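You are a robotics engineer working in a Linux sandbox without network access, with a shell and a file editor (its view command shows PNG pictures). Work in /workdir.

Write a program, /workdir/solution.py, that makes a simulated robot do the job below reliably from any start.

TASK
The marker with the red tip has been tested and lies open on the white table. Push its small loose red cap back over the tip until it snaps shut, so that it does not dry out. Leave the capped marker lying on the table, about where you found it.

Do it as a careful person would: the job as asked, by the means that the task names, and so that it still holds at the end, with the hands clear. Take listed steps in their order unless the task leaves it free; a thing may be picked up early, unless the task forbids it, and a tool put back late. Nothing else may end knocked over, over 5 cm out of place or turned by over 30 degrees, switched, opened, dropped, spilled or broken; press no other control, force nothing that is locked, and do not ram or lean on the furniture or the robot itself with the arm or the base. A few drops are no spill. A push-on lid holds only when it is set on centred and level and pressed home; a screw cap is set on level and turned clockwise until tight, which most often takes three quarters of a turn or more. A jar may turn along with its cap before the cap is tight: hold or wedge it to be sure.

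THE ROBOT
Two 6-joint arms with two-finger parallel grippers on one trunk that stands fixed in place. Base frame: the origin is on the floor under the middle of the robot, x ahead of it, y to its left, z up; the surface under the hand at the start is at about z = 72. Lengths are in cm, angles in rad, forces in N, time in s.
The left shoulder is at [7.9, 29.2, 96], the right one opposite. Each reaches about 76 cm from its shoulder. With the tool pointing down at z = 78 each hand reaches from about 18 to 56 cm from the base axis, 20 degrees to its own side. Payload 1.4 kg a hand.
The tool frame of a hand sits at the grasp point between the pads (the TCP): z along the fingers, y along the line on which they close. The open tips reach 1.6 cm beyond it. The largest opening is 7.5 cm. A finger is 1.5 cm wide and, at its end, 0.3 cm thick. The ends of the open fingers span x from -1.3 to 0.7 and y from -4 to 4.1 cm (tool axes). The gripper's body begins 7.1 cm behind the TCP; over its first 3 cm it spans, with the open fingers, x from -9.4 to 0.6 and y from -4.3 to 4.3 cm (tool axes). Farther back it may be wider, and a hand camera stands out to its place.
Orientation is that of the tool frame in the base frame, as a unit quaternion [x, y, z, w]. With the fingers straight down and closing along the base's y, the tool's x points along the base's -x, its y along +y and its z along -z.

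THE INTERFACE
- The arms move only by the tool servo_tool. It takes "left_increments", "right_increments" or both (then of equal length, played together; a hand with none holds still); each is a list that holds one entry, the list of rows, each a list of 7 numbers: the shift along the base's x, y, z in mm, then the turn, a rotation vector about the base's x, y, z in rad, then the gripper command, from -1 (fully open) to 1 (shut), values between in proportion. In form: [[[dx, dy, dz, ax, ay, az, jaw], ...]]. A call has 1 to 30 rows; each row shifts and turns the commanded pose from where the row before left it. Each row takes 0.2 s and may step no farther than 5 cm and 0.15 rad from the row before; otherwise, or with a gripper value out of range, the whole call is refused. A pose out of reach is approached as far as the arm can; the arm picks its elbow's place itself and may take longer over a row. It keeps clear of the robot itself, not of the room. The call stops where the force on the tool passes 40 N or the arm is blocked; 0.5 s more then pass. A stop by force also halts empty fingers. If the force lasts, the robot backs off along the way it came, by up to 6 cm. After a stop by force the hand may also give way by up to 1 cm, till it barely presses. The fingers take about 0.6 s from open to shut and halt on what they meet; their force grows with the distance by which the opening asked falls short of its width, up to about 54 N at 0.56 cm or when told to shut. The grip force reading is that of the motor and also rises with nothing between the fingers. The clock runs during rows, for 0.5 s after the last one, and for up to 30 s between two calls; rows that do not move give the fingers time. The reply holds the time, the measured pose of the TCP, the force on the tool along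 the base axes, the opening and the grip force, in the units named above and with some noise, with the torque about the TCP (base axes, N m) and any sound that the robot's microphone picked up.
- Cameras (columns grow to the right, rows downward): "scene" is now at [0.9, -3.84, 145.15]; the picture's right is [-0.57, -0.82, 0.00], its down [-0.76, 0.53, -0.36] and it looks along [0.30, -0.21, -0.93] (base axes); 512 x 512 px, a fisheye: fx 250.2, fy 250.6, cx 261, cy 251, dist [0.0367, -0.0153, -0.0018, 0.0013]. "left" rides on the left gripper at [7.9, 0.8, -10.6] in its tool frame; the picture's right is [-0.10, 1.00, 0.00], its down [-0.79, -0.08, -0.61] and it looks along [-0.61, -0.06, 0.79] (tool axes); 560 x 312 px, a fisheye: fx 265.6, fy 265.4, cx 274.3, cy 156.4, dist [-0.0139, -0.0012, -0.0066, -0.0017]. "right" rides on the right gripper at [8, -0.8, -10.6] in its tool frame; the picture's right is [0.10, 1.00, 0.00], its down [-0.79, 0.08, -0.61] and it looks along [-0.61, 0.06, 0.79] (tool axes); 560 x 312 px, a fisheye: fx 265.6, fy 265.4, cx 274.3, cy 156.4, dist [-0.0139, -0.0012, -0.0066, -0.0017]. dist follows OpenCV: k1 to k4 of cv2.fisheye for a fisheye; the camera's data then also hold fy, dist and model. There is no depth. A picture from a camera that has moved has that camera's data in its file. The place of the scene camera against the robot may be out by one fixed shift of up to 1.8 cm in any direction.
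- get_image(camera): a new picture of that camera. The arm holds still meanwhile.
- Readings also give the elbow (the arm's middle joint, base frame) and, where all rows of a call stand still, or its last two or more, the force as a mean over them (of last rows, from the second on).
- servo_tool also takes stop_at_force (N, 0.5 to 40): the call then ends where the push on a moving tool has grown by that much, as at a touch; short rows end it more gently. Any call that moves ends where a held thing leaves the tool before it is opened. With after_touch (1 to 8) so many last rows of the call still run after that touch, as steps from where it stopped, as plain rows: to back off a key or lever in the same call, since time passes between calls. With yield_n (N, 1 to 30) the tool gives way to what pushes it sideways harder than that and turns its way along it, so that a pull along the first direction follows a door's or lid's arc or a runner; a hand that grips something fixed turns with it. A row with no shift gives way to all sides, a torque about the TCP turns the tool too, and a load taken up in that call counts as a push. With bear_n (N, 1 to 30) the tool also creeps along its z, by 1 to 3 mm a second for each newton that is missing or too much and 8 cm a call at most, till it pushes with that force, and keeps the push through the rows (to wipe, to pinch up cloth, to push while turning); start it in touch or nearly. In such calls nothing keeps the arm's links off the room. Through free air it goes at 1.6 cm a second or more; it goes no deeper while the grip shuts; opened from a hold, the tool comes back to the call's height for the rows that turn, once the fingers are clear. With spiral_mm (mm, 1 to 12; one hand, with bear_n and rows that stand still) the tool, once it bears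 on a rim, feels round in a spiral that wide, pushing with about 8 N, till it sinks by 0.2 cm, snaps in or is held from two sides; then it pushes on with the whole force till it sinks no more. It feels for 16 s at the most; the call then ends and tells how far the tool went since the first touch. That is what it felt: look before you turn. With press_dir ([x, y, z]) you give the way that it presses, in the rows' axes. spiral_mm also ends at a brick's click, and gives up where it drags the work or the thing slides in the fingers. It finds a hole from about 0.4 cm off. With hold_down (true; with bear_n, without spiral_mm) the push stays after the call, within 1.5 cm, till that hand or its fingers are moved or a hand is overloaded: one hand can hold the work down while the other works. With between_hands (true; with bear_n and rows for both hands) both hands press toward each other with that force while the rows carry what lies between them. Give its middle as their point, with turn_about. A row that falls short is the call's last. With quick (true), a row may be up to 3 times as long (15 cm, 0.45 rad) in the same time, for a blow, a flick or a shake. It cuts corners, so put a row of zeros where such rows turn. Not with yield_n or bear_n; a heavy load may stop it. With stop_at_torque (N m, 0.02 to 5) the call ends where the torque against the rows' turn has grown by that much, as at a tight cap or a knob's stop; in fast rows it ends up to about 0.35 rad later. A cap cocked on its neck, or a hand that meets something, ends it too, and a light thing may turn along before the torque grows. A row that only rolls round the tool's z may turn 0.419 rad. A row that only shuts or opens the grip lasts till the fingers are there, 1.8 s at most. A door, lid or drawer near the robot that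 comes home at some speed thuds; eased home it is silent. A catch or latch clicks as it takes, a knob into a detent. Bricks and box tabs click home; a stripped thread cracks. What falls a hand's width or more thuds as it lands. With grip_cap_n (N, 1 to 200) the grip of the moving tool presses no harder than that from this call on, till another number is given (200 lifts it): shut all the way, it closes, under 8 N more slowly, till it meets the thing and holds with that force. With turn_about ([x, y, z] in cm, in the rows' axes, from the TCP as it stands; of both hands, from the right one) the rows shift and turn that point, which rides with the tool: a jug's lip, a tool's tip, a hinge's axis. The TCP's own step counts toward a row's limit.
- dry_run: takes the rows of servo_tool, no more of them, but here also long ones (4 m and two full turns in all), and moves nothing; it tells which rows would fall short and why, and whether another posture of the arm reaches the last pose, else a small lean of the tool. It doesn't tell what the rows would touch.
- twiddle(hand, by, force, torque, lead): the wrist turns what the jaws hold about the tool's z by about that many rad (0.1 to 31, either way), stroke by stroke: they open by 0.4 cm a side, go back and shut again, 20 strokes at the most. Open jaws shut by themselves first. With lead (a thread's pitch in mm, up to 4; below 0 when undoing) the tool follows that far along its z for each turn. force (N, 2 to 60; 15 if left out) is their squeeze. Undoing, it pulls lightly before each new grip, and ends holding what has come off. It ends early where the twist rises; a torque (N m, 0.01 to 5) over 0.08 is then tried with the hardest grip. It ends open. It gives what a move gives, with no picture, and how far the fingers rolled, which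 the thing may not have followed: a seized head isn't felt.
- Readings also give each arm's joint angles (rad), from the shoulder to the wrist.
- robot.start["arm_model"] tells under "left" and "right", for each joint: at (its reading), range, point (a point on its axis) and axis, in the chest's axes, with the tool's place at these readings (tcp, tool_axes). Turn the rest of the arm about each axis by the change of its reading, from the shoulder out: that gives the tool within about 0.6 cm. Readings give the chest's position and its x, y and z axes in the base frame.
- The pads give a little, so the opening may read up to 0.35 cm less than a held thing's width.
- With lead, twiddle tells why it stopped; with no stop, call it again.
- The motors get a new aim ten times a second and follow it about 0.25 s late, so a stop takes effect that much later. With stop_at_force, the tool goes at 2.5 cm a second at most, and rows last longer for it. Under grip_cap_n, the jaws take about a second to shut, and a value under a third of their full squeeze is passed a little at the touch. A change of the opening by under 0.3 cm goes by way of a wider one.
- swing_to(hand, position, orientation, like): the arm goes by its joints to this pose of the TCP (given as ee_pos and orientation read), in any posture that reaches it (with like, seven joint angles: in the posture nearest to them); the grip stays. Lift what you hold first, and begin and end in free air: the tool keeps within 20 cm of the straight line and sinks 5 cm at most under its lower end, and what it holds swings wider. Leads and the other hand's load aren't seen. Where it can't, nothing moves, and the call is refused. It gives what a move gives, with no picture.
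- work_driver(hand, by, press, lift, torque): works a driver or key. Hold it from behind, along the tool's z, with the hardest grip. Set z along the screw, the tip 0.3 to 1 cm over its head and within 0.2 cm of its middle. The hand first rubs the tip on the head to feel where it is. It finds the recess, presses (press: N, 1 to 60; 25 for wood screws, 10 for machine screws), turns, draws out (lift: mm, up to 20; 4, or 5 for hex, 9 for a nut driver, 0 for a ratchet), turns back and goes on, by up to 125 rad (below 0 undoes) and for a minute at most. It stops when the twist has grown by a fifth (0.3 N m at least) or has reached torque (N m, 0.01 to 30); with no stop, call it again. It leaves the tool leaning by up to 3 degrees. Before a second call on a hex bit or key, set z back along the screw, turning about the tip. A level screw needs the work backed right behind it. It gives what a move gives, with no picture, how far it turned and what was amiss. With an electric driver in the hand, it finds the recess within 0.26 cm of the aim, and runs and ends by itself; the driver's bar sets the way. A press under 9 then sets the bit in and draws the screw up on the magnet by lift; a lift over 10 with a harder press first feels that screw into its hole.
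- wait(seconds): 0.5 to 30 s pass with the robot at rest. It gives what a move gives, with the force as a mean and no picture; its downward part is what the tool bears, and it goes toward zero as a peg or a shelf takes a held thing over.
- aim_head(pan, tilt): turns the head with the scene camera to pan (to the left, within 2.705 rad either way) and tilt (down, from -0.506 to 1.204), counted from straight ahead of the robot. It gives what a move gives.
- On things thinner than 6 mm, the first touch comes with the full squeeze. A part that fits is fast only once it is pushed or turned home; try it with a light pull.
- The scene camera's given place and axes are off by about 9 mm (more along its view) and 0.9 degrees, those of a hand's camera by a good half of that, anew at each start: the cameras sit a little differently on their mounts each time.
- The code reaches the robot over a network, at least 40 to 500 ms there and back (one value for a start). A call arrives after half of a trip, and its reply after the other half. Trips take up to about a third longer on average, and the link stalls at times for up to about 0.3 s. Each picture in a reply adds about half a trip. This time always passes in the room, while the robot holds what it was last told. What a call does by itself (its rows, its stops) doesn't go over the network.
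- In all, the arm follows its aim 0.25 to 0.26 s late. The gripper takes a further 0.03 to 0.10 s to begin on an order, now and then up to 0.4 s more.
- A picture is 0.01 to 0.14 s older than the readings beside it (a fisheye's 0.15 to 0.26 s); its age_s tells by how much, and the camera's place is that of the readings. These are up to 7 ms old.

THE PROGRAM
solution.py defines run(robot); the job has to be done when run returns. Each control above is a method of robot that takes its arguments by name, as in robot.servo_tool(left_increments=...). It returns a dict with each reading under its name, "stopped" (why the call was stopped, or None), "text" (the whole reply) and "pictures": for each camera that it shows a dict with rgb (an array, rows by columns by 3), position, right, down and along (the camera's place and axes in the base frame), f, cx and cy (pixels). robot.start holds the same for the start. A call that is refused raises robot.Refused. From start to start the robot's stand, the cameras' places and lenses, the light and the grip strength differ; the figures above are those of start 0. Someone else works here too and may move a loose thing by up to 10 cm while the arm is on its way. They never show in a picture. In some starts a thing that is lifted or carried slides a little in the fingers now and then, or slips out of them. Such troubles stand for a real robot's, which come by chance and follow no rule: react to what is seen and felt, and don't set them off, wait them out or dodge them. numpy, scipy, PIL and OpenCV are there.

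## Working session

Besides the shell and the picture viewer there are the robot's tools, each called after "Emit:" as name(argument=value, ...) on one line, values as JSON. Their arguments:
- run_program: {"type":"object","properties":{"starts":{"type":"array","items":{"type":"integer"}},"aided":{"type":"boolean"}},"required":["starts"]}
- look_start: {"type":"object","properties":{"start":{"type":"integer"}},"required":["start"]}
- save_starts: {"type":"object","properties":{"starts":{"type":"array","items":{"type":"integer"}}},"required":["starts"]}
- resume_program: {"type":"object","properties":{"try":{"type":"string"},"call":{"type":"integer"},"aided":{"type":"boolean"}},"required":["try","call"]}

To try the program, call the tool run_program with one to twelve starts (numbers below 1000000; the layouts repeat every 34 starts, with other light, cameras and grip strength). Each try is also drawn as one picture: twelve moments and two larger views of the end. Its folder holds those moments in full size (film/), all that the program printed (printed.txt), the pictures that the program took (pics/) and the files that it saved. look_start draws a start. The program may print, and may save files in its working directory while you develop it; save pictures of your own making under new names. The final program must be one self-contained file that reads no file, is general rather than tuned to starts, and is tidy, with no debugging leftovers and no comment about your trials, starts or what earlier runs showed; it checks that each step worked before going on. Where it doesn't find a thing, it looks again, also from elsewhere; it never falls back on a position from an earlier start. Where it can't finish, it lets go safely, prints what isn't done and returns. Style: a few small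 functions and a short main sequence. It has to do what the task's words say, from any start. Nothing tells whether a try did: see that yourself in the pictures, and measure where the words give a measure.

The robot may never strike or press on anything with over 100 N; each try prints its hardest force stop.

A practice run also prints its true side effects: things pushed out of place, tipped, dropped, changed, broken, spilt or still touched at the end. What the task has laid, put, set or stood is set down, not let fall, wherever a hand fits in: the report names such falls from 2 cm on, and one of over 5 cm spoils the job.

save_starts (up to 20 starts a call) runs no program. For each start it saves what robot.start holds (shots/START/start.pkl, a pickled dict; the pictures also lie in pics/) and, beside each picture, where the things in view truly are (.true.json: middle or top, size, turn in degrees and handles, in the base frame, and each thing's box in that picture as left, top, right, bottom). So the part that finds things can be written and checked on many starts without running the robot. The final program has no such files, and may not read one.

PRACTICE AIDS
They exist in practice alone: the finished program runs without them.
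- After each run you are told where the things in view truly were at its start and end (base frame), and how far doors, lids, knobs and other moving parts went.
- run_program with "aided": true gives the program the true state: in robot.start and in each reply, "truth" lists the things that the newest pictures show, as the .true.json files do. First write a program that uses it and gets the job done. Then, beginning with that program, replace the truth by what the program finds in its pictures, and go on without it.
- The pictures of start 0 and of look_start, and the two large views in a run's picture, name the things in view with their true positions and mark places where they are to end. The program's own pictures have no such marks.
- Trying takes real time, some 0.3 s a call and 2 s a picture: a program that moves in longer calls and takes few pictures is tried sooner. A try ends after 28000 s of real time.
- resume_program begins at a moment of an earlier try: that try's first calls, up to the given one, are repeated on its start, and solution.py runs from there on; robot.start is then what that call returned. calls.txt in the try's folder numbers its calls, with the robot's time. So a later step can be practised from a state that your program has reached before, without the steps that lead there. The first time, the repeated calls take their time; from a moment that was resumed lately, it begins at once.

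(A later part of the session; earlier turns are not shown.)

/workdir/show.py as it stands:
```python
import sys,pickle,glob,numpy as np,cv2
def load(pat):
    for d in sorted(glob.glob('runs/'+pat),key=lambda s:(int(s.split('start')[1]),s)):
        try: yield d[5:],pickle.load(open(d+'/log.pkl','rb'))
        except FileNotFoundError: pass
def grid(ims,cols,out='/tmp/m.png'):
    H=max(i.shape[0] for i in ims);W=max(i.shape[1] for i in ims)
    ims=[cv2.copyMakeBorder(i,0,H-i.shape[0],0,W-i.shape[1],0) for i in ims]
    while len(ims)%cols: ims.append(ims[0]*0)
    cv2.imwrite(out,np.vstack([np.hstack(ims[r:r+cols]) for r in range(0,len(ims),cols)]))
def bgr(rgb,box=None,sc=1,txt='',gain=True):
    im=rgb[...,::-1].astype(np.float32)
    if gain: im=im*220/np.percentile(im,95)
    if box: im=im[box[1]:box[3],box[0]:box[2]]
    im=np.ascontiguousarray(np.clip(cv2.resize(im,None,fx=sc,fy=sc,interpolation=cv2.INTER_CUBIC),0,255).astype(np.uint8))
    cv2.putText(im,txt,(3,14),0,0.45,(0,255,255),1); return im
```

Emit:
run_program(starts=[0,1,2,3,5,6], aided=true)

```text
start 0: the program ran to its end; ended at 276 s after 213 calls; force stops 0; side effects: none; picture: runs/012_start0/film.png
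truly, at the start (base frame, cm): marker middle [31.4, -10.0, 72.8], turned -90.0 degrees; refill pot cap middle [40.5, -27.5, 77.2], turned -2.0 degrees; ruler middle [38.8, 24.0, 72.1], turned -88.0 degrees; marker cap middle [38.0, 4.0, 73.7], turned -90.0 degrees; ink refill pot middle [40.5, -27.5, 74.8], turned -2.0 degrees; refill pot cap middle [41.0, -35.5, 77.2], turned -16.0 degrees; ink refill pot middle [41.0, -35.5, 74.8], turned -16.0 degrees; refill pot cap middle [40.0, -43.5, 77.2], turned -32.0 degrees; ink refill pot middle [40.0, -43.5, 74.8], turned -32.0 degrees; paper strip middle [63.1, 22.6, 72.4], its own corners [[48.2, 27.2, 72.0], [48.3, 17.9, 73.8], [78.0, 18.2, 73.3], [77.9, 27.6, 72.0]], 100% lying open; marker cap middle [37.8, 51.8, 73.2], turned 178.0 degrees; marker cap middle [44.1, 51.8, 73.2], turned 2.0 degrees
truly, at the end (base frame, cm): marker middle [31.1, -10.1, 72.8], turned -89.0 degrees; marker cap middle [25.6, -10.2, 72.9], turned 90.0 degrees; ruler middle [38.8, 24.0, 72.1], turned -88.0 degrees; refill pot cap middle [40.5, -27.5, 77.2], turned -2.0 degrees; ink refill pot middle [40.5, -27.5, 74.8], turned -2.0 degrees; refill pot cap middle [41.0, -35.5, 77.2], turned -16.0 degrees; ink refill pot middle [41.0, -35.5, 74.8], turned -16.0 degrees; refill pot cap middle [40.0, -43.5, 77.2], turned -32.0 degrees; ink refill pot middle [40.0, -43.5, 74.8], turned -32.0 degrees; paper strip middle [63.1, 22.6, 72.4], its own corners [[48.2, 27.2, 72.0], [48.3, 17.9, 73.8], [78.0, 18.2, 73.3], [77.9, 27.6, 72.0]], 100% lying open; marker cap middle [37.8, 51.8, 73.2], turned 178.0 degrees; marker cap middle [44.1, 51.8, 73.2], turned 2.0 degrees; marker middle [40.8, 56.7, 73.1], turned -2.0 degrees
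Trying again: cap and marker do not come into line.
Trying again: the cap catches on the tip.
Trying again: the cap catches on the tip.
The marker is capped and lies where it was found.

start 1: the program ran to its end; ended at 131 s after 102 calls; force stops 0; side effects: none; picture: runs/012_start1/film.png
truly, at the start (base frame, cm): marker middle [36.4, -10.0, 72.8], turned -90.0 degrees; refill pot cap middle [45.5, -27.5, 77.2], turned -2.0 degrees; ink refill pot middle [45.5, -27.5, 74.8], turned -2.0 degrees; refill pot cap middle [46.0, -35.5, 77.2], turned -16.0 degrees; ink refill pot middle [46.0, -35.5, 74.8], turned -16.0 degrees; marker cap middle [43.0, 4.0, 73.7], turned -90.0 degrees; refill pot cap middle [45.0, -43.5, 77.2], turned -32.0 degrees; ink refill pot middle [45.0, -43.5, 74.8], turned -32.0 degrees; ruler middle [43.8, 24.0, 72.1], turned -88.0 degrees
truly, at the end (base frame, cm): marker middle [36.3, -10.2, 72.8], turned -91.0 degrees; marker cap middle [30.8, -10.2, 72.9], turned 89.0 degrees; refill pot cap middle [45.5, -27.5, 77.2], turned -2.0 degrees; ink refill pot middle [45.5, -27.5, 74.8], turned -2.0 degrees; ruler middle [43.8, 24.0, 72.1], turned -88.0 degrees; refill pot cap middle [46.0, -35.5, 77.2], turned -16.0 degrees; ink refill pot middle [46.0, -35.5, 74.8], turned -16.0 degrees; refill pot cap middle [45.0, -43.5, 77.2], turned -32.0 degrees; ink refill pot middle [45.0, -43.5, 74.8], turned -32.0 degrees; paper strip middle [68.1, 22.6, 72.4], its own corners [[53.2, 27.2, 72.0], [53.3, 17.9, 73.8], [83.0, 18.2, 73.3], [82.9, 27.6, 72.0]], 100% lying open; marker cap middle [42.8, 51.8, 73.2], turned 178.0 degrees; marker cap middle [49.1, 51.8, 73.2], turned 2.0 degrees; marker middle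 [45.8, 56.7, 73.1], turned -2.0 degrees
The marker is capped and lies where it was found.

start 2: the program ran to its end; ended at 114 s after 75 calls; force stops 0; side effects: none; picture: runs/012_start2/film.png
truly, at the start (base frame, cm): marker middle [36.4, -15.0, 72.8], turned -90.0 degrees; refill pot cap middle [45.5, -32.5, 77.2], turned -2.0 degrees; ink refill pot middle [45.5, -32.5, 74.8], turned -2.0 degrees; refill pot cap middle [46.0, -40.5, 77.2], turned -16.0 degrees; marker cap middle [43.0, -1.0, 73.7], turned -90.0 degrees; ink refill pot middle [46.0, -40.5, 74.8], turned -16.0 degrees; refill pot cap middle [45.0, -48.5, 77.2], turned -32.0 degrees; ruler middle [43.8, 19.0, 72.1], turned -88.0 degrees; ink refill pot middle [45.0, -48.5, 74.8], turned -32.0 degrees
truly, at the end (base frame, cm): marker middle [36.3, -15.3, 72.8], turned -91.0 degrees; marker cap middle [30.8, -15.2, 72.9], turned 89.0 degrees; refill pot cap middle [45.5, -32.5, 77.2], turned -2.0 degrees; ink refill pot middle [45.5, -32.5, 74.8], turned -2.0 degrees; ruler middle [43.8, 19.0, 72.1], turned -88.0 degrees; refill pot cap middle [46.0, -40.5, 77.2], turned -16.0 degrees; ink refill pot middle [46.0, -40.5, 74.8], turned -16.0 degrees; refill pot cap middle [45.0, -48.5, 77.2], turned -32.0 degrees; ink refill pot middle [45.0, -48.5, 74.8], turned -32.0 degrees; marker cap middle [42.8, 46.8, 73.2], turned 178.0 degrees; marker cap middle [49.1, 46.8, 73.2], turned 2.0 degrees; paper strip middle [68.1, 17.6, 72.4], its own corners [[53.2, 22.2, 72.0], [53.3, 12.9, 73.8], [83.0, 13.2, 73.3], [82.9, 22.6, 72.0]], 100% lying open; marker middle [45.8, 51.7, 73.1], turned -2.0 degrees; marker middle [42.8, 52.3, 73.1], turned 178.0 degrees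; tray of untested markers middle [47.5, 52.0, 72.7], turned -90.0 degrees; marker middle [49.1, 52.3, 73.1], turned 2.0 degrees
The marker is capped and lies where it was found.

start 3: the program ran to its end; ended at 105 s after 76 calls; force stops 0; side effects: none; picture: runs/012_start3/film.png
truly, at the start (base frame, cm): marker middle [41.4, -10.0, 72.8], turned -90.0 degrees; refill pot cap middle [50.5, -27.5, 77.2], turned -2.0 degrees; ink refill pot middle [50.5, -27.5, 74.8], turned -2.0 degrees; refill pot cap middle [51.0, -35.5, 77.2], turned -16.0 degrees; ink refill pot middle [51.0, -35.5, 74.8], turned -16.0 degrees; refill pot cap middle [50.0, -43.5, 77.2], turned -32.0 degrees; marker cap middle [48.0, 4.0, 73.7], turned -90.0 degrees; ink refill pot middle [50.0, -43.5, 74.8], turned -32.0 degrees; ruler middle [48.8, 24.0, 72.1], turned -88.0 degrees
truly, at the end (base frame, cm): marker middle [41.3, -10.1, 72.8], turned -92.0 degrees; marker cap middle [35.7, -9.9, 72.9], turned 88.0 degrees; refill pot cap middle [50.5, -27.5, 77.2], turned -2.0 degrees; ink refill pot middle [50.5, -27.5, 74.8], turned -2.0 degrees; ruler middle [48.8, 24.0, 72.1], turned -88.0 degrees; refill pot cap middle [51.0, -35.5, 77.2], turned -16.0 degrees; ink refill pot middle [51.0, -35.5, 74.8], turned -16.0 degrees; refill pot cap middle [50.0, -43.5, 77.2], turned -32.0 degrees; ink refill pot middle [50.0, -43.5, 74.8], turned -32.0 degrees; marker cap middle [47.8, 51.8, 73.2], turned 178.0 degrees; paper strip middle [73.1, 22.6, 72.4], its own corners [[58.2, 27.2, 72.0], [58.3, 17.9, 73.8], [88.0, 18.2, 73.3], [87.9, 27.6, 72.0]], 100% lying open; marker cap middle [54.1, 51.8, 73.2], turned 2.0 degrees
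The marker is capped and lies where it was found.

start 5: the program ran to its end; ended at 99 s after 81 calls; force stops 0; side effects: none; picture: runs/012_start5/film.png
truly, at the start (base frame, cm): marker middle [36.4, -10.0, 72.8], turned -90.0 degrees; refill pot cap middle [45.5, -27.5, 77.2], turned -2.0 degrees; ink refill pot middle [45.5, -27.5, 74.8], turned -2.0 degrees; marker cap middle [43.0, 4.0, 73.7], turned -90.0 degrees; refill pot cap middle [46.0, -35.5, 77.2], turned -16.0 degrees; ruler middle [43.8, 24.0, 72.1], turned -88.0 degrees; ink refill pot middle [46.0, -35.5, 74.8], turned -16.0 degrees; refill pot cap middle [45.0, -43.5, 77.2], turned -32.0 degrees; ink refill pot middle [45.0, -43.5, 74.8], turned -32.0 degrees; paper strip middle [68.1, 22.6, 72.4], its own corners [[53.2, 27.2, 72.0], [53.3, 17.9, 73.8], [83.0, 18.2, 73.3], [82.9, 27.6, 72.0]], 100% lying open
truly, at the end (base frame, cm): marker middle [36.8, -9.5, 72.8], turned -90.0 degrees; marker cap middle [31.3, -9.5, 72.9], turned 89.0 degrees; refill pot cap middle [45.5, -27.5, 77.2], turned -2.0 degrees; ink refill pot middle [45.5, -27.5, 74.8], turned -2.0 degrees; ruler middle [43.8, 24.0, 72.1], turned -88.0 degrees; refill pot cap middle [46.0, -35.5, 77.2], turned -16.0 degrees; ink refill pot middle [46.0, -35.5, 74.8], turned -16.0 degrees; refill pot cap middle [45.0, -43.5, 77.2], turned -32.0 degrees; ink refill pot middle [45.0, -43.5, 74.8], turned -32.0 degrees; paper strip middle [68.1, 22.6, 72.4], its own corners [[53.2, 27.2, 72.0], [53.3, 17.9, 73.8], [83.0, 18.2, 73.3], [82.9, 27.6, 72.0]], 100% lying open; marker cap middle [42.8, 51.8, 73.2], turned 178.0 degrees; marker cap middle [49.1, 51.8, 73.2], turned 2.0 degrees
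The marker is capped and lies where it was found.

start 6: the program ran to its end; ended at 141 s after 99 calls; force stops 0; side effects: none; picture: runs/012_start6/film.png
truly, at the start (base frame, cm): marker middle [36.4, -15.0, 72.8], turned -90.0 degrees; marker cap middle [43.0, -1.0, 73.7], turned -90.0 degrees; ruler middle [43.8, 19.0, 72.1], turned -88.0 degrees; refill pot cap middle [45.5, -32.5, 77.2], turned -2.0 degrees; ink refill pot middle [45.5, -32.5, 74.8], turned -2.0 degrees; refill pot cap middle [46.0, -40.5, 77.2], turned -16.0 degrees; ink refill pot middle [46.0, -40.5, 74.8], turned -16.0 degrees; paper strip middle [68.1, 17.6, 72.4], its own corners [[53.2, 22.2, 72.0], [53.3, 12.9, 73.8], [83.0, 13.2, 73.3], [82.9, 22.6, 72.0]], 100% lying open; refill pot cap middle [45.0, -48.5, 77.2], turned -32.0 degrees; marker cap middle [42.8, 46.8, 73.2], turned 178.0 degrees
truly, at the end (base frame, cm): marker middle [36.1, -15.4, 72.8], turned -91.0 degrees; marker cap middle [30.5, -15.3, 72.9], turned 88.0 degrees; refill pot cap middle [45.5, -32.5, 77.2], turned -2.0 degrees; ruler middle [43.8, 19.0, 72.1], turned -88.0 degrees; ink refill pot middle [45.5, -32.5, 74.8], turned -2.0 degrees; refill pot cap middle [46.0, -40.5, 77.2], turned -16.0 degrees; ink refill pot middle [46.0, -40.5, 74.8], turned -16.0 degrees; refill pot cap middle [45.0, -48.5, 77.2], turned -32.0 degrees; ink refill pot middle [45.0, -48.5, 74.8], turned -32.0 degrees; marker cap middle [42.8, 46.8, 73.2], turned 178.0 degrees; marker cap middle [49.1, 46.8, 73.2], turned 2.0 degrees; paper strip middle [68.1, 17.6, 72.4], its own corners [[53.2, 22.2, 72.0], [53.3, 12.9, 73.8], [83.0, 13.2, 73.3], [82.9, 22.6, 72.0]], 100% lying open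; marker middle [45.8, 51.7, 73.1], turned -2.0 degrees; marker middle [42.8, 52.3, 73.1], turned 178.0 degrees; tray of untested markers middle [47.5, 52.0, 72.7], turned -90.0 degrees; marker middle [49.1, 52.3, 73.1], turned 2.0 degrees
The marker is capped and lies where it was found.
```

```bash
cd /workdir && for s in 0 1 2 3 5 6; do echo == $s; grep -v "  pic " runs/012_start$s/notes.txt | cut -c1-160; done
```

```text
== 0
89 line gap=2.6 aside=1.45 height=-0.16 yaw=7.87 pitch=-0.42 drift=-1.0
95 line gap=1.77 aside=-0.12 height=-0.35 yaw=0.68 pitch=0.4 drift=-0.63
101 line gap=1.67 aside=-0.0 height=0.21 yaw=-0.64 pitch=-0.61 drift=-1.23
107 line gap=1.57 aside=0.12 height=-0.15 yaw=0.37 pitch=0.65 drift=-0.89
113 line gap=1.71 aside=-0.01 height=-0.1 yaw=0.24 pitch=-0.68 drift=-1.48
115 unseen 
117 slide gap=-0.39 aside=-0.25
119 slide gap=-0.43 aside=-0.27
137 line gap=2.37 aside=1.47 height=-0.03 yaw=7.44 pitch=-2.17 drift=-1.87
143 line gap=1.62 aside=0.05 height=-0.68 yaw=0.99 pitch=1.91 drift=-0.65
149 line gap=1.71 aside=0.04 height=0.04 yaw=-0.39 pitch=-0.12 drift=-0.82
151 unseen 
153 slide gap=-0.38 aside=-0.3
155 slide gap=-0.42 aside=-0.33
172 line gap=2.85 aside=1.53 height=0.22 yaw=9.29 pitch=-0.88 drift=-1.07
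178 line gap=1.63 aside=-0.16 height=-0.58 yaw=0.6 pitch=0.46 drift=-1.11
184 line gap=1.63 aside=-0.09 height=-0.11 yaw=-0.19 pitch=-0.45 drift=-1.26
190 line gap=1.65 aside=0.06 height=-0.08 yaw=0.41 pitch=0.74 drift=-0.62
192 slide gap=0.62 aside=-0.16
194 slide gap=-0.61 aside=-0.06
196 slide gap=-1.53 aside=-0.04
202 put_cap_on/press_home/shift ['heard: snap'] None 
202 pushed over=0.88 snapped=1.0
== 1
40 line gap=2.47 aside=0.26 height=0.01 yaw=-3.87 pitch=0.4 drift=-0.26
46 line gap=1.72 aside=0.2 height=-0.11 yaw=-1.07 pitch=0.55 drift=0.37
52 line gap=1.68 aside=-0.11 height=0.15 yaw=0.12 pitch=-0.52 drift=-0.19
58 line gap=1.76 aside=0.0 height=0.18 yaw=0.45 pitch=0.56 drift=0.77
64 line gap=1.6 aside=-0.04 height=-0.19 yaw=-0.14 pitch=-1.12 drift=-0.64
70 line gap=1.63 aside=-0.03 height=0.16 yaw=-0.17 pitch=1.36 drift=1.0
76 line gap=1.66 aside=-0.03 height=-0.02 yaw=0.06 pitch=-0.55 drift=0.1
78 slide gap=-0.02 aside=0.08
80 slide gap=0.07 aside=0.06
82 slide gap=-1.38 aside=-0.07
91 put_cap_on/press_home/shift ['heard: snap'] None 
91 pushed over=1.63 snapped=1.0
== 2
39 line gap=1.9 aside=-0.06 height=-0.01 yaw=-1.89 pitch=0.29 drift=-0.5
45 line gap=1.71 aside=-0.02 height=0.12 yaw=-0.44 pitch=-0.08 drift=-0.66
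51 line gap=1.62 aside=0.07 height=-0.05 yaw=-0.04 pitch=0.1 drift=-0.94
53 unseen 
55 slide gap=-0.52 aside=-0.09
57 slide gap=-1.47 aside=0.03
64 put_cap_on/press_home/shift ['heard: snap'] None 
64 pushed over=1.12 snapped=1.0
== 3
38 line gap=2.5 aside=1.39 height=-0.43 yaw=3.76 pitch=3.42 drift=2.53
44 line gap=1.79 aside=-0.25 height=0.25 yaw=-0.09 pitch=-0.91 drift=1.95
50 line gap=1.74 aside=0.04 height=-0.05 yaw=-0.14 pitch=-0.69 drift=1.47
52 unseen 
54 slide gap=-0.52 aside=-0.08
56 slide gap=-1.49 aside=-0.08
65 put_cap_on/press_home/shift ['heard: snap'] None 
65 pushed over=1.74 snapped=1.0
== 5
38 line gap=2.47 aside=0.91 height=-0.23 yaw=-3.02 pitch=-2.65 drift=-2.88
44 line gap=1.57 aside=0.03 height=-0.19 yaw=-0.97 pitch=1.06 drift=-2.13
50 line gap=1.71 aside=0.01 height=0.17 yaw=0.57 pitch=0.38 drift=-1.63
56 line gap=1.7 aside=-0.03 height=0.08 yaw=0.06 pitch=-0.95 drift=-2.46
58 slide gap=-0.02 aside=0.02
60 slide gap=0.0 aside=0.02
62 slide gap=-1.55 aside=-0.02
70 put_cap_on/press_home/shift ['heard: snap'] None 
70 pushed over=1.5 snapped=1.0
== 6
39 line gap=2.41 aside=0.09 height=-0.27 yaw=-9.16 pitch=-2.38 drift=-2.0
45 line gap=1.44 aside=0.2 height=-0.19 yaw=-1.53 pitch=0.39 drift=-2.08
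51 line gap=1.68 aside=-0.1 height=0.25 yaw=1.01 pitch=-0.01 drift=-1.76
57 line gap=1.74 aside=-0.06 height=0.13 yaw=-0.17 pitch=0.66 drift=-1.21
63 line gap=1.63 aside=0.11 height=-0.3 yaw=-0.4 pitch=-0.66 drift=-2.28
69 line gap=1.68 aside=-0.11 height=0.42 yaw=0.6 pitch=0.45 drift=-1.21
75 line gap=1.72 aside=0.03 height=-0.13 yaw=-0.35 pitch=-0.99 drift=-2.47
77 slide gap=-0.03 aside=0.16
79 slide gap=0.01 aside=0.04
81 slide gap=-1.61 aside=0.09
88 put_cap_on/press_home/shift ['heard: snap'] None 
88 pushed over=1.26 snapped=1.0
```

View /workdir/runs/012_start0/film.png

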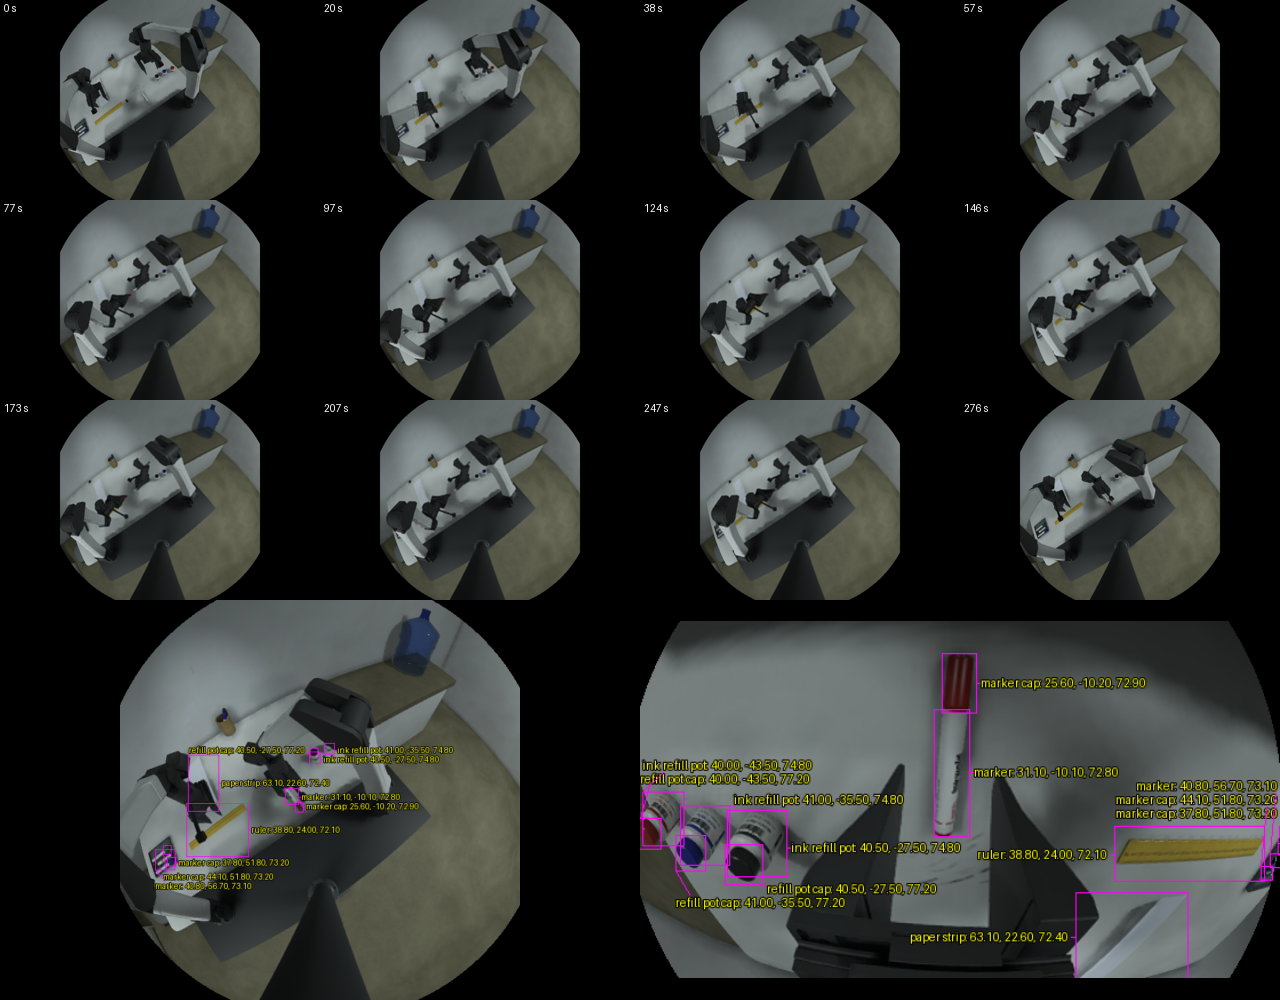

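```bash
cd /workdir && cat > v1.py <<'E'
from show import *
import sys
for n,L in load(sys.argv[1]):
    a,b=int(sys.argv[2]),int(sys.argv[3])
    ims=[]
    for i,r in enumerate(L):
        if a<=i<=b and 'cam' in r:
            T=r['T']; 
            ims.append(bgr(r['pictures'][r['cam']]['rgb'],(180,40,380,240),1.2,f"{i} {r['cam']} {r['tag'].split('/')[-1]}"))
            print(i,r['cam'],r['tag'],{k:(t['centre'],t['tilt']) for k,t in T.items()})
    grid(ims,6)
E
python v1.py '012_start0' 30 62
```

```text
32 left put_cap_on/line_up/nib_from_left {'m': ([39.8, -9.7, 77.9], 64), 'c': ([35.2, 2.5, 83.8], 67)}
34 left put_cap_on/line_up/nib_from_left {'m': ([39.8, -9.7, 77.9], 64), 'c': ([35.9, -0.2, 82.5], 67)}
35 right put_cap_on/line_up {'m': ([39.8, -9.7, 77.9], 64), 'c': ([35.9, -0.2, 82.5], 67)}
38 left put_cap_on/line_up/nib_from_left {'m': ([39.8, -9.8, 77.9], 64), 'c': ([35.4, 1.8, 83.5], 67)}
40 left put_cap_on/line_up/nib_from_left {'m': ([39.8, -9.8, 77.9], 64), 'c': ([36.1, -0.9, 82.3], 67)}
41 right put_cap_on/line_up {'m': ([39.8, -9.8, 77.9], 64), 'c': ([36.1, -0.9, 82.3], 67)}
44 left put_cap_on/line_up/nib_from_left {'m': ([39.8, -9.8, 77.9], 64), 'c': ([35.3, 2.5, 83.9], 67)}
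46 left put_cap_on/line_up/nib_from_left {'m': ([39.8, -9.8, 77.9], 64), 'c': ([36.0, -0.2, 82.6], 67)}
47 right put_cap_on/line_up {'m': ([39.8, -9.8, 77.8], 63), 'c': ([36.0, -0.2, 82.6], 67)}
50 left put_cap_on/line_up/nib_from_left {'m': ([39.8, -9.8, 77.8], 63), 'c': ([35.4, 1.8, 83.3], 67)}
52 left put_cap_on/line_up/nib_from_left {'m': ([39.7, -9.8, 77.8], 63), 'c': ([36.1, -1.0, 82.1], 67)}
53 right put_cap_on/line_up {'m': ([39.7, -9.8, 77.8], 63), 'c': ([36.1, -1.0, 82.1], 67)}
56 left put_cap_on/line_up/nib_from_left {'m': ([39.7, -9.8, 77.8], 63), 'c': ([35.4, 2.4, 83.7], 67)}
58 left put_cap_on/line_up/nib_from_left {'m': ([39.7, -9.8, 77.8], 63), 'c': ([36.0, -0.2, 82.4], 67)}
59 right put_cap_on/line_up {'m': ([39.7, -9.8, 77.8], 63), 'c': ([36.0, -0.2, 82.4], 67)}
62 left put_cap_on/line_up/nib_from_left {'m': ([39.7, -9.8, 77.8], 63), 'c': ([35.5, 1.6, 83.4], 67)}
```

View /tmp/m.png

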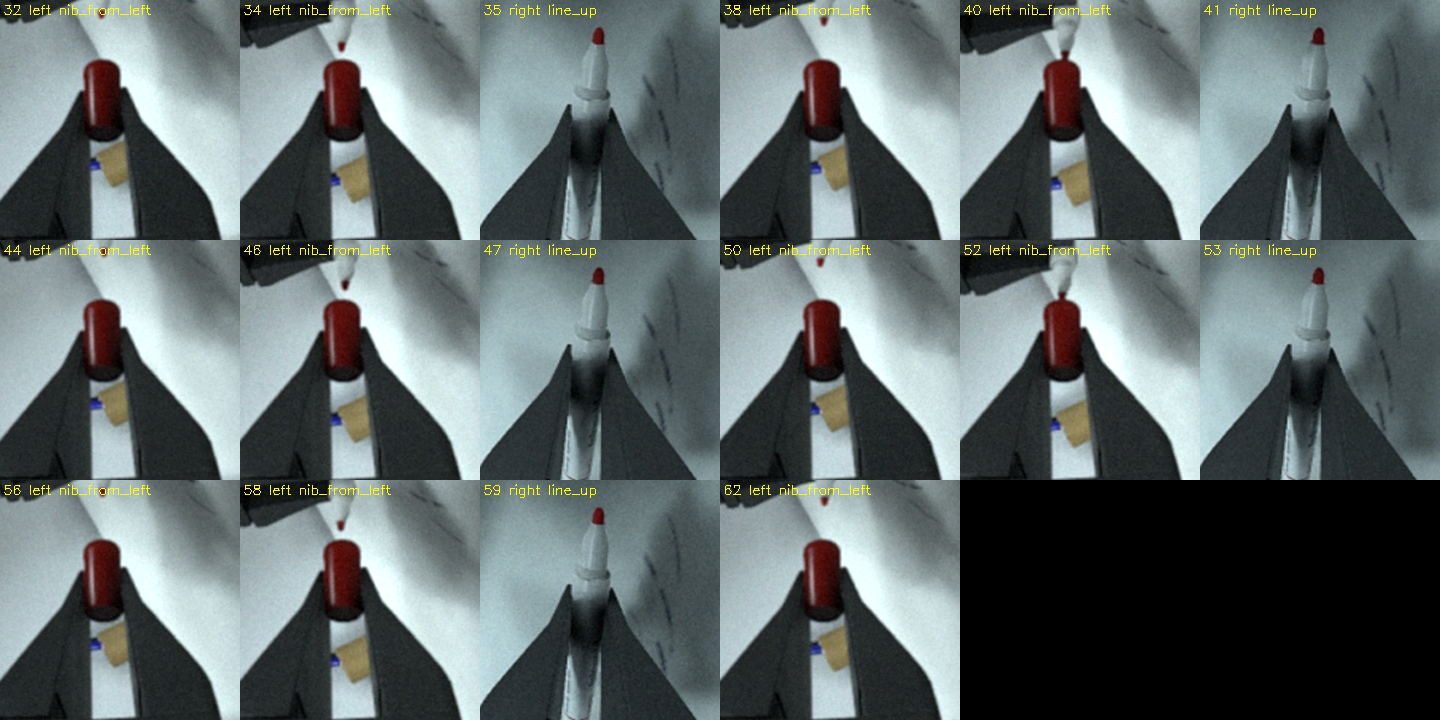

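```bash
cd /workdir && cat > v2.py <<'E'
from show import *
import sys
for n,L in load(sys.argv[1]):
    ims=[]
    for i in map(int,sys.argv[2].split(',')):
        r=L[i];T=r['T']; 
        ims.append(bgr(r['pictures'][r['cam']]['rgb'],(160,0,400,200),1.9,f"{i} {r['cam']} {r['tag'].split('/')[-1]}"))
        print(i,r['cam'],r['tag'],{k:(t['centre'],t['tilt']) for k,t in T.items()})
    grid(ims,3)
E
python v2.py '012_start0' 34,35,41,88,89,113,115,117,119
```

```text
34 left put_cap_on/line_up/nib_from_left {'m': ([39.8, -9.7, 77.9], 64), 'c': ([35.9, -0.2, 82.5], 67)}
35 right put_cap_on/line_up {'m': ([39.8, -9.7, 77.9], 64), 'c': ([35.9, -0.2, 82.5], 67)}
41 right put_cap_on/line_up {'m': ([39.8, -9.8, 77.9], 64), 'c': ([36.1, -0.9, 82.3], 67)}
88 right put_cap_on/line_up {'m': ([39.6, -9.9, 77.5], 63), 'c': ([36.2, -0.7, 81.8], 68)}Traceback (most recent call last):
  File "/workdir/v2.py", line 6, in <module>
    r=L[i];T=r['T'];
             ~^^^^^
KeyError: 'T'
```

View /tmp/m.png

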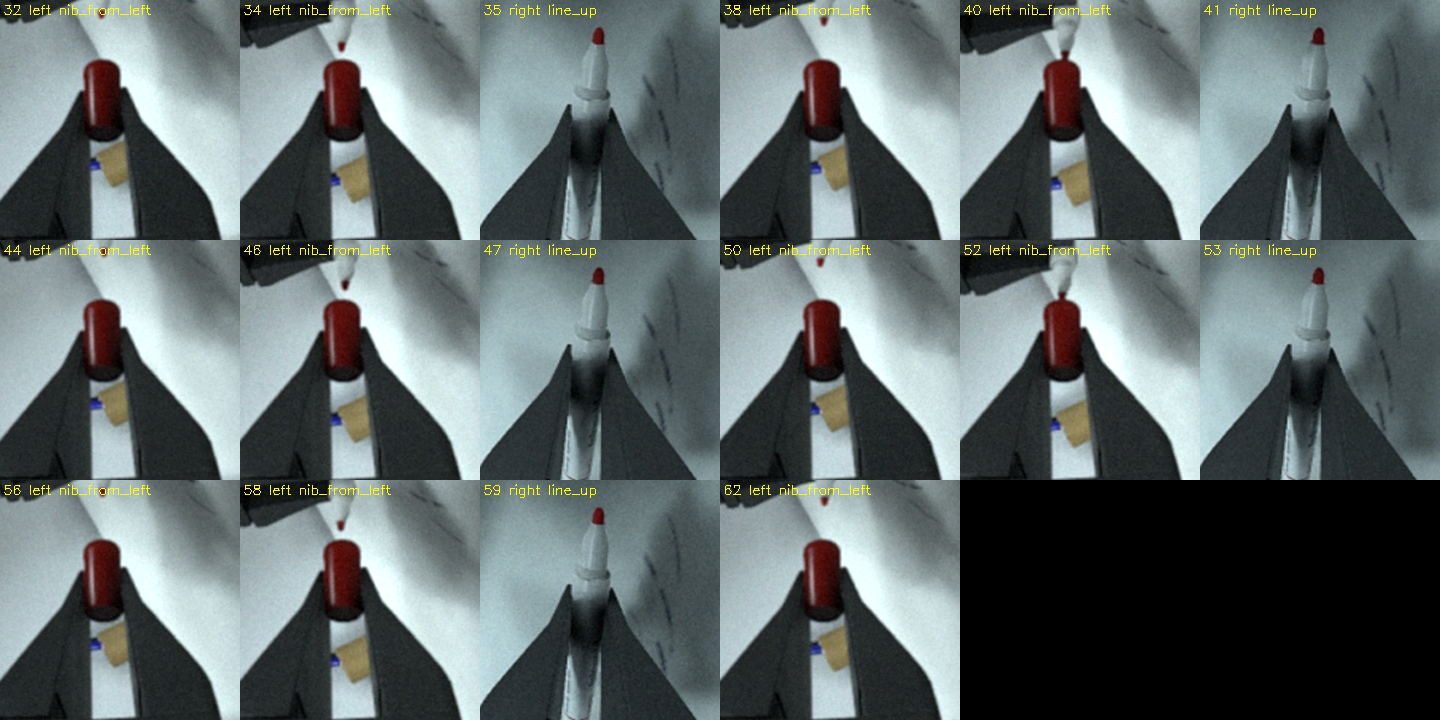

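```bash
cd /workdir && python v2.py '012_start0' 34,35,41,87,88,112,114,116,118
```

```text
34 left put_cap_on/line_up/nib_from_left {'m': ([39.8, -9.7, 77.9], 64), 'c': ([35.9, -0.2, 82.5], 67)}
35 right put_cap_on/line_up {'m': ([39.8, -9.7, 77.9], 64), 'c': ([35.9, -0.2, 82.5], 67)}
41 right put_cap_on/line_up {'m': ([39.8, -9.8, 77.9], 64), 'c': ([36.1, -0.9, 82.3], 67)}
87 left put_cap_on/line_up/nib_from_left {'m': ([39.6, -9.9, 77.5], 63), 'c': ([36.2, -0.7, 81.8], 68)}
88 right put_cap_on/line_up {'m': ([39.6, -9.9, 77.5], 63), 'c': ([36.2, -0.7, 81.8], 68)}
112 right put_cap_on/line_up {'m': ([39.7, -9.9, 77.5], 63), 'c': ([38.1, -1.3, 81.6], 67)}
114 right put_cap_on/slide_on {'m': ([39.7, -9.9, 77.5], 63), 'c': ([38.5, -2.4, 81.3], 67)}
116 right put_cap_on/slide_on {'m': ([39.7, -9.9, 77.4], 63), 'c': ([38.7, -3.2, 81.0], 68)}
118 right put_cap_on/slide_on {'m': ([40.0, -10.7, 77.1], 65), 'c': ([39.1, -4.0, 80.5], 67)}
```

View /tmp/m.png

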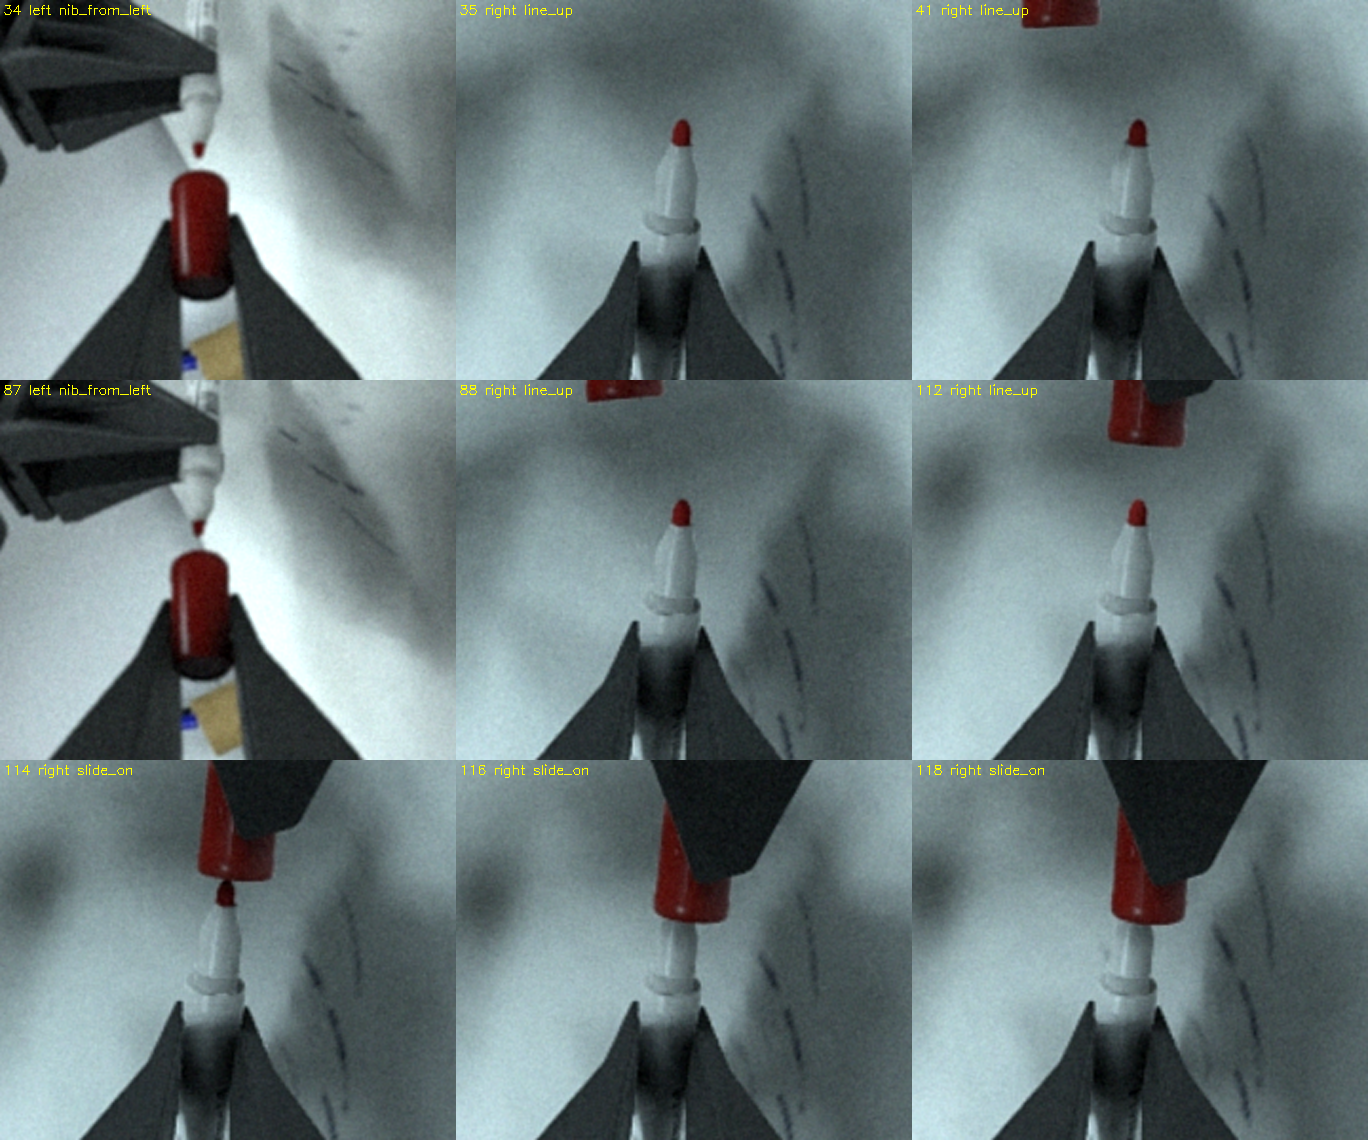

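```bash
cd /workdir && cat > a5.py <<'E'
from show import *
import sys,re
from scipy.spatial.transform import Rotation as R
LINE, ACROSS, NORMAL = R.from_euler("ZY", [105, -25], degrees=True).as_matrix().T
for n,L in load(sys.argv[1]):
    print(n); N={}
    for l in open('runs/'+n+'/notes.txt'):
        m=re.match(r'(\d+) (line|slide) (.*)',l)
        if m: N[int(m[1])-1]=m[3]
    cmd=np.zeros(3);sp=np.zeros(3); ref=None
    for i,r in enumerate(L):
        if 'call' in r and 'left_increments' in r['call']:
            a=np.array(r['call']['left_increments'][0]); cmd+=a[:,:3].sum(0)/10; sp+=a[:,3:6].sum(0)
        if i in N:
            s=r['state'];p=np.array(s['left_ee_pos']);Q=R.from_quat(s['left_orientation'])
            m=p+Q.apply([0.95,0,2.6]) if False else p-2.77*LINE
            pr=np.array(s['right_ee_pos'])
            if ref is None: ref=(Q,p.copy(),cmd.copy(),sp.copy(),pr,Q.inv().apply(-2.77*LINE))
            m=p+Q.apply(ref[5])-ref[1]+2.77*LINE
            rv=np.degrees((Q*ref[0].inv()).as_rotvec())
            print(f"{i} cmdN {(cmd-ref[2])@NORMAL:5.2f} cmdpitch {np.degrees(sp-ref[3])@ACROSS:5.2f} | readN {m@NORMAL:5.2f} pitch {rv@ACROSS:5.2f} rightN {(pr-ref[4])@NORMAL:5.2f} | cmdA {(cmd-ref[2])@ACROSS:5.2f} readA {m@ACROSS:5.2f} | {N[i]}", np.round(s['left_joint angles'],3) if len(sys.argv)>2 else '')
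E
python a5.py '012_start[016]' | cut -c1-175
```

```text
012_start0
88 cmdN  0.00 cmdpitch  0.00 | readN -0.00 pitch  0.00 rightN  0.00 | cmdA  0.00 readA -0.00 | gap=2.6 aside=1.45 height=-0.16 yaw=7.87 pitch=-0.42 drift=-1.0 
94 cmdN  0.14 cmdpitch -0.42 | readN  0.05 pitch -0.56 rightN -0.01 | cmdA -1.45 readA -1.47 | gap=1.77 aside=-0.12 height=-0.35 yaw=0.68 pitch=0.4 drift=-0.63 
100 cmdN  0.50 cmdpitch -0.02 | readN  0.59 pitch -0.07 rightN -0.02 | cmdA -1.33 readA -1.36 | gap=1.67 aside=-0.0 height=0.21 yaw=-0.64 pitch=-0.61 drift=-1.23 
106 cmdN  0.28 cmdpitch -0.63 | readN  0.27 pitch -0.80 rightN -0.02 | cmdA -1.33 readA -1.22 | gap=1.57 aside=0.12 height=-0.15 yaw=0.37 pitch=0.65 drift=-0.89 
112 cmdN  0.45 cmdpitch  0.03 | readN  0.29 pitch -0.28 rightN -0.03 | cmdA -1.45 readA -1.36 | gap=1.71 aside=-0.01 height=-0.1 yaw=0.24 pitch=-0.68 drift=-1.48 
116 cmdN  0.45 cmdpitch  0.03 | readN  0.69 pitch  0.10 rightN -0.03 | cmdA -1.44 readA -1.46 | gap=-0.39 aside=-0.25 
118 cmdN  0.45 cmdpitch  0.03 | readN  0.55 pitch  0.04 rightN -0.06 | cmdA -1.19 readA -1.60 | gap=-0.43 aside=-0.27 
136 cmdN -0.37 cmdpitch  0.95 | readN  0.10 pitch  1.12 rightN -0.07 | cmdA  0.46 readA -0.02 | gap=2.37 aside=1.47 height=-0.03 yaw=7.44 pitch=-2.17 drift=-1.87 
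142 cmdN -0.43 cmdpitch -1.22 | readN -0.28 pitch -1.74 rightN -0.06 | cmdA -1.01 readA -1.28 | gap=1.62 aside=0.05 height=-0.68 yaw=0.99 pitch=1.91 drift=-0.65 
148 cmdN  0.31 cmdpitch  0.69 | readN  0.42 pitch -0.05 rightN -0.06 | cmdA -1.06 readA -1.34 | gap=1.71 aside=0.04 height=0.04 yaw=-0.39 pitch=-0.12 drift=-0.82 
152 cmdN  0.31 cmdpitch  0.69 | readN  0.65 pitch  0.41 rightN -0.06 | cmdA -1.10 readA -1.51 | gap=-0.38 aside=-0.3 
154 cmdN  0.31 cmdpitch  0.69 | readN  0.48 pitch  0.11 rightN -0.07 | cmdA -0.80 readA -1.64 | gap=-0.42 aside=-0.33 
171 cmdN -0.39 cmdpitch  0.90 | readN  0.44 pitch  1.16 rightN  0.01 | cmdA  0.96 readA  0.02 | gap=2.85 aside=1.53 height=0.22 yaw=9.29 pitch=-0.88 drift=-1.07 
177 cmdN -0.65 cmdpitch  0.03 | readN -0.04 pitch -0.33 rightN -0.01 | cmdA -0.58 readA -1.50 | gap=1.63 aside=-0.16 height=-0.58 yaw=0.6 pitch=0.46 drift=-1.11 
183 cmdN -0.06 cmdpitch  0.49 | readN  0.35 pitch  0.07 rightN -0.01 | cmdA -0.41 readA -1.43 | gap=1.63 aside=-0.09 height=-0.11 yaw=-0.19 pitch=-0.45 drift=-1.26 
189 cmdN  0.04 cmdpitch  0.04 | readN  0.43 pitch -0.34 rightN -0.01 | cmdA -0.33 readA -1.26 | gap=1.65 aside=0.06 height=-0.08 yaw=0.41 pitch=0.74 drift=-0.62 
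191 cmdN  0.04 cmdpitch  0.04 | readN  0.66 pitch -0.03 rightN -0.01 | cmdA -0.39 readA -1.42 | gap=0.62 aside=-0.16 
193 cmdN  0.04 cmdpitch  0.04 | readN  0.40 pitch -0.20 rightN -0.00 | cmdA -0.22 readA -1.25 | gap=-0.61 aside=-0.06 
195 cmdN  0.04 cmdpitch  0.04 | readN  0.47 pitch -0.20 rightN -0.01 | cmdA -0.16 readA -1.12 | gap=-1.53 aside=-0.04 
012_start1
39 cmdN  0.00 cmdpitch  0.00 | readN -0.00 pitch  0.00 rightN  0.00 | cmdA  0.00 readA -0.00 | gap=2.47 aside=0.26 height=0.01 yaw=-3.87 pitch=0.4 drift=-0.26 
45 cmdN  0.01 cmdpitch  0.40 | readN -0.14 pitch  0.20 rightN  0.01 | cmdA -0.26 readA -0.12 | gap=1.72 aside=0.2 height=-0.11 yaw=-1.07 pitch=0.55 drift=0.37 
51 cmdN  0.13 cmdpitch  0.95 | readN  0.15 pitch  0.93 rightN  0.01 | cmdA -0.45 readA -0.45 | gap=1.68 aside=-0.11 height=0.15 yaw=0.12 pitch=-0.52 drift=-0.19 
57 cmdN -0.03 cmdpitch  0.43 | readN  0.17 pitch  0.61 rightN  0.02 | cmdA -0.34 readA -0.31 | gap=1.76 aside=0.0 height=0.18 yaw=0.45 pitch=0.56 drift=0.77 
63 cmdN -0.19 cmdpitch  0.99 | readN -0.14 pitch  0.95 rightN  0.04 | cmdA -0.34 readA -0.35 | gap=1.6 aside=-0.04 height=-0.19 yaw=-0.14 pitch=-1.12 drift=-0.64 
69 cmdN -0.03 cmdpitch -0.12 | readN  0.22 pitch  0.10 rightN  0.06 | cmdA -0.30 readA -0.36 | gap=1.63 aside=-0.03 height=0.16 yaw=-0.17 pitch=1.36 drift=1.0 
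75 cmdN -0.15 cmdpitch  1.24 | readN  0.03 pitch  1.34 rightN  0.07 | cmdA -0.27 readA -0.36 | gap=1.66 aside=-0.03 height=-0.02 yaw=0.06 pitch=-0.55 drift=0.1 
77 cmdN -0.15 cmdpitch  1.24 | readN  0.15 pitch  1.43 rightN  0.07 | cmdA -0.25 readA -0.24 | gap=-0.02 aside=0.08 
79 cmdN -0.15 cmdpitch  1.24 | readN  0.37 pitch  1.74 rightN  0.07 | cmdA -0.33 readA -0.31 | gap=0.07 aside=0.06 
81 cmdN -0.15 cmdpitch  1.24 | readN  0.13 pitch  1.34 rightN  0.08 | cmdA -0.39 readA -0.50 | gap=-1.38 aside=-0.07 
012_start6
38 cmdN  0.00 cmdpitch  0.00 | readN -0.00 pitch  0.00 rightN  0.00 | cmdA  0.00 readA -0.00 | gap=2.41 aside=0.09 height=-0.27 yaw=-9.16 pitch=-2.38 drift=-2.0 
44 cmdN  0.17 cmdpitch -2.38 | readN  0.21 pitch -2.59 rightN  0.02 | cmdA -0.09 readA  0.02 | gap=1.44 aside=0.2 height=-0.19 yaw=-1.53 pitch=0.39 drift=-2.08 
50 cmdN  0.37 cmdpitch -1.99 | readN  0.62 pitch -1.73 rightN  0.03 | cmdA -0.29 readA -0.25 | gap=1.68 aside=-0.1 height=0.25 yaw=1.01 pitch=-0.01 drift=-1.76 
56 cmdN  0.11 cmdpitch -2.00 | readN  0.49 pitch -1.62 rightN  0.04 | cmdA -0.19 readA -0.21 | gap=1.74 aside=-0.06 height=0.13 yaw=-0.17 pitch=0.66 drift=-1.21 
62 cmdN  0.01 cmdpitch -1.34 | readN  0.15 pitch -1.37 rightN  0.06 | cmdA -0.14 readA -0.07 | gap=1.63 aside=0.11 height=-0.3 yaw=-0.4 pitch=-0.66 drift=-2.28 
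68 cmdN  0.29 cmdpitch -2.00 | readN  0.85 pitch -1.47 rightN  0.07 | cmdA -0.24 readA -0.28 | gap=1.68 aside=-0.11 height=0.42 yaw=0.6 pitch=0.45 drift=-1.21 
74 cmdN -0.12 cmdpitch -1.55 | readN  0.34 pitch -1.11 rightN  0.09 | cmdA -0.13 readA -0.15 | gap=1.72 aside=0.03 height=-0.13 yaw=-0.35 pitch=-0.99 drift=-2.47 
76 cmdN -0.12 cmdpitch -1.55 | readN  0.38 pitch -0.95 rightN  0.10 | cmdA -0.16 readA -0.17 | gap=-0.03 aside=0.16 
78 cmdN -0.12 cmdpitch -1.55 | readN  0.31 pitch -0.94 rightN  0.10 | cmdA -0.32 readA -0.33 | gap=0.01 aside=0.04 
80 cmdN -0.12 cmdpitch -1.55 | readN  0.40 pitch -0.95 rightN  0.11 | cmdA -0.36 readA -0.46 | gap=-1.61 aside=0.09 
```

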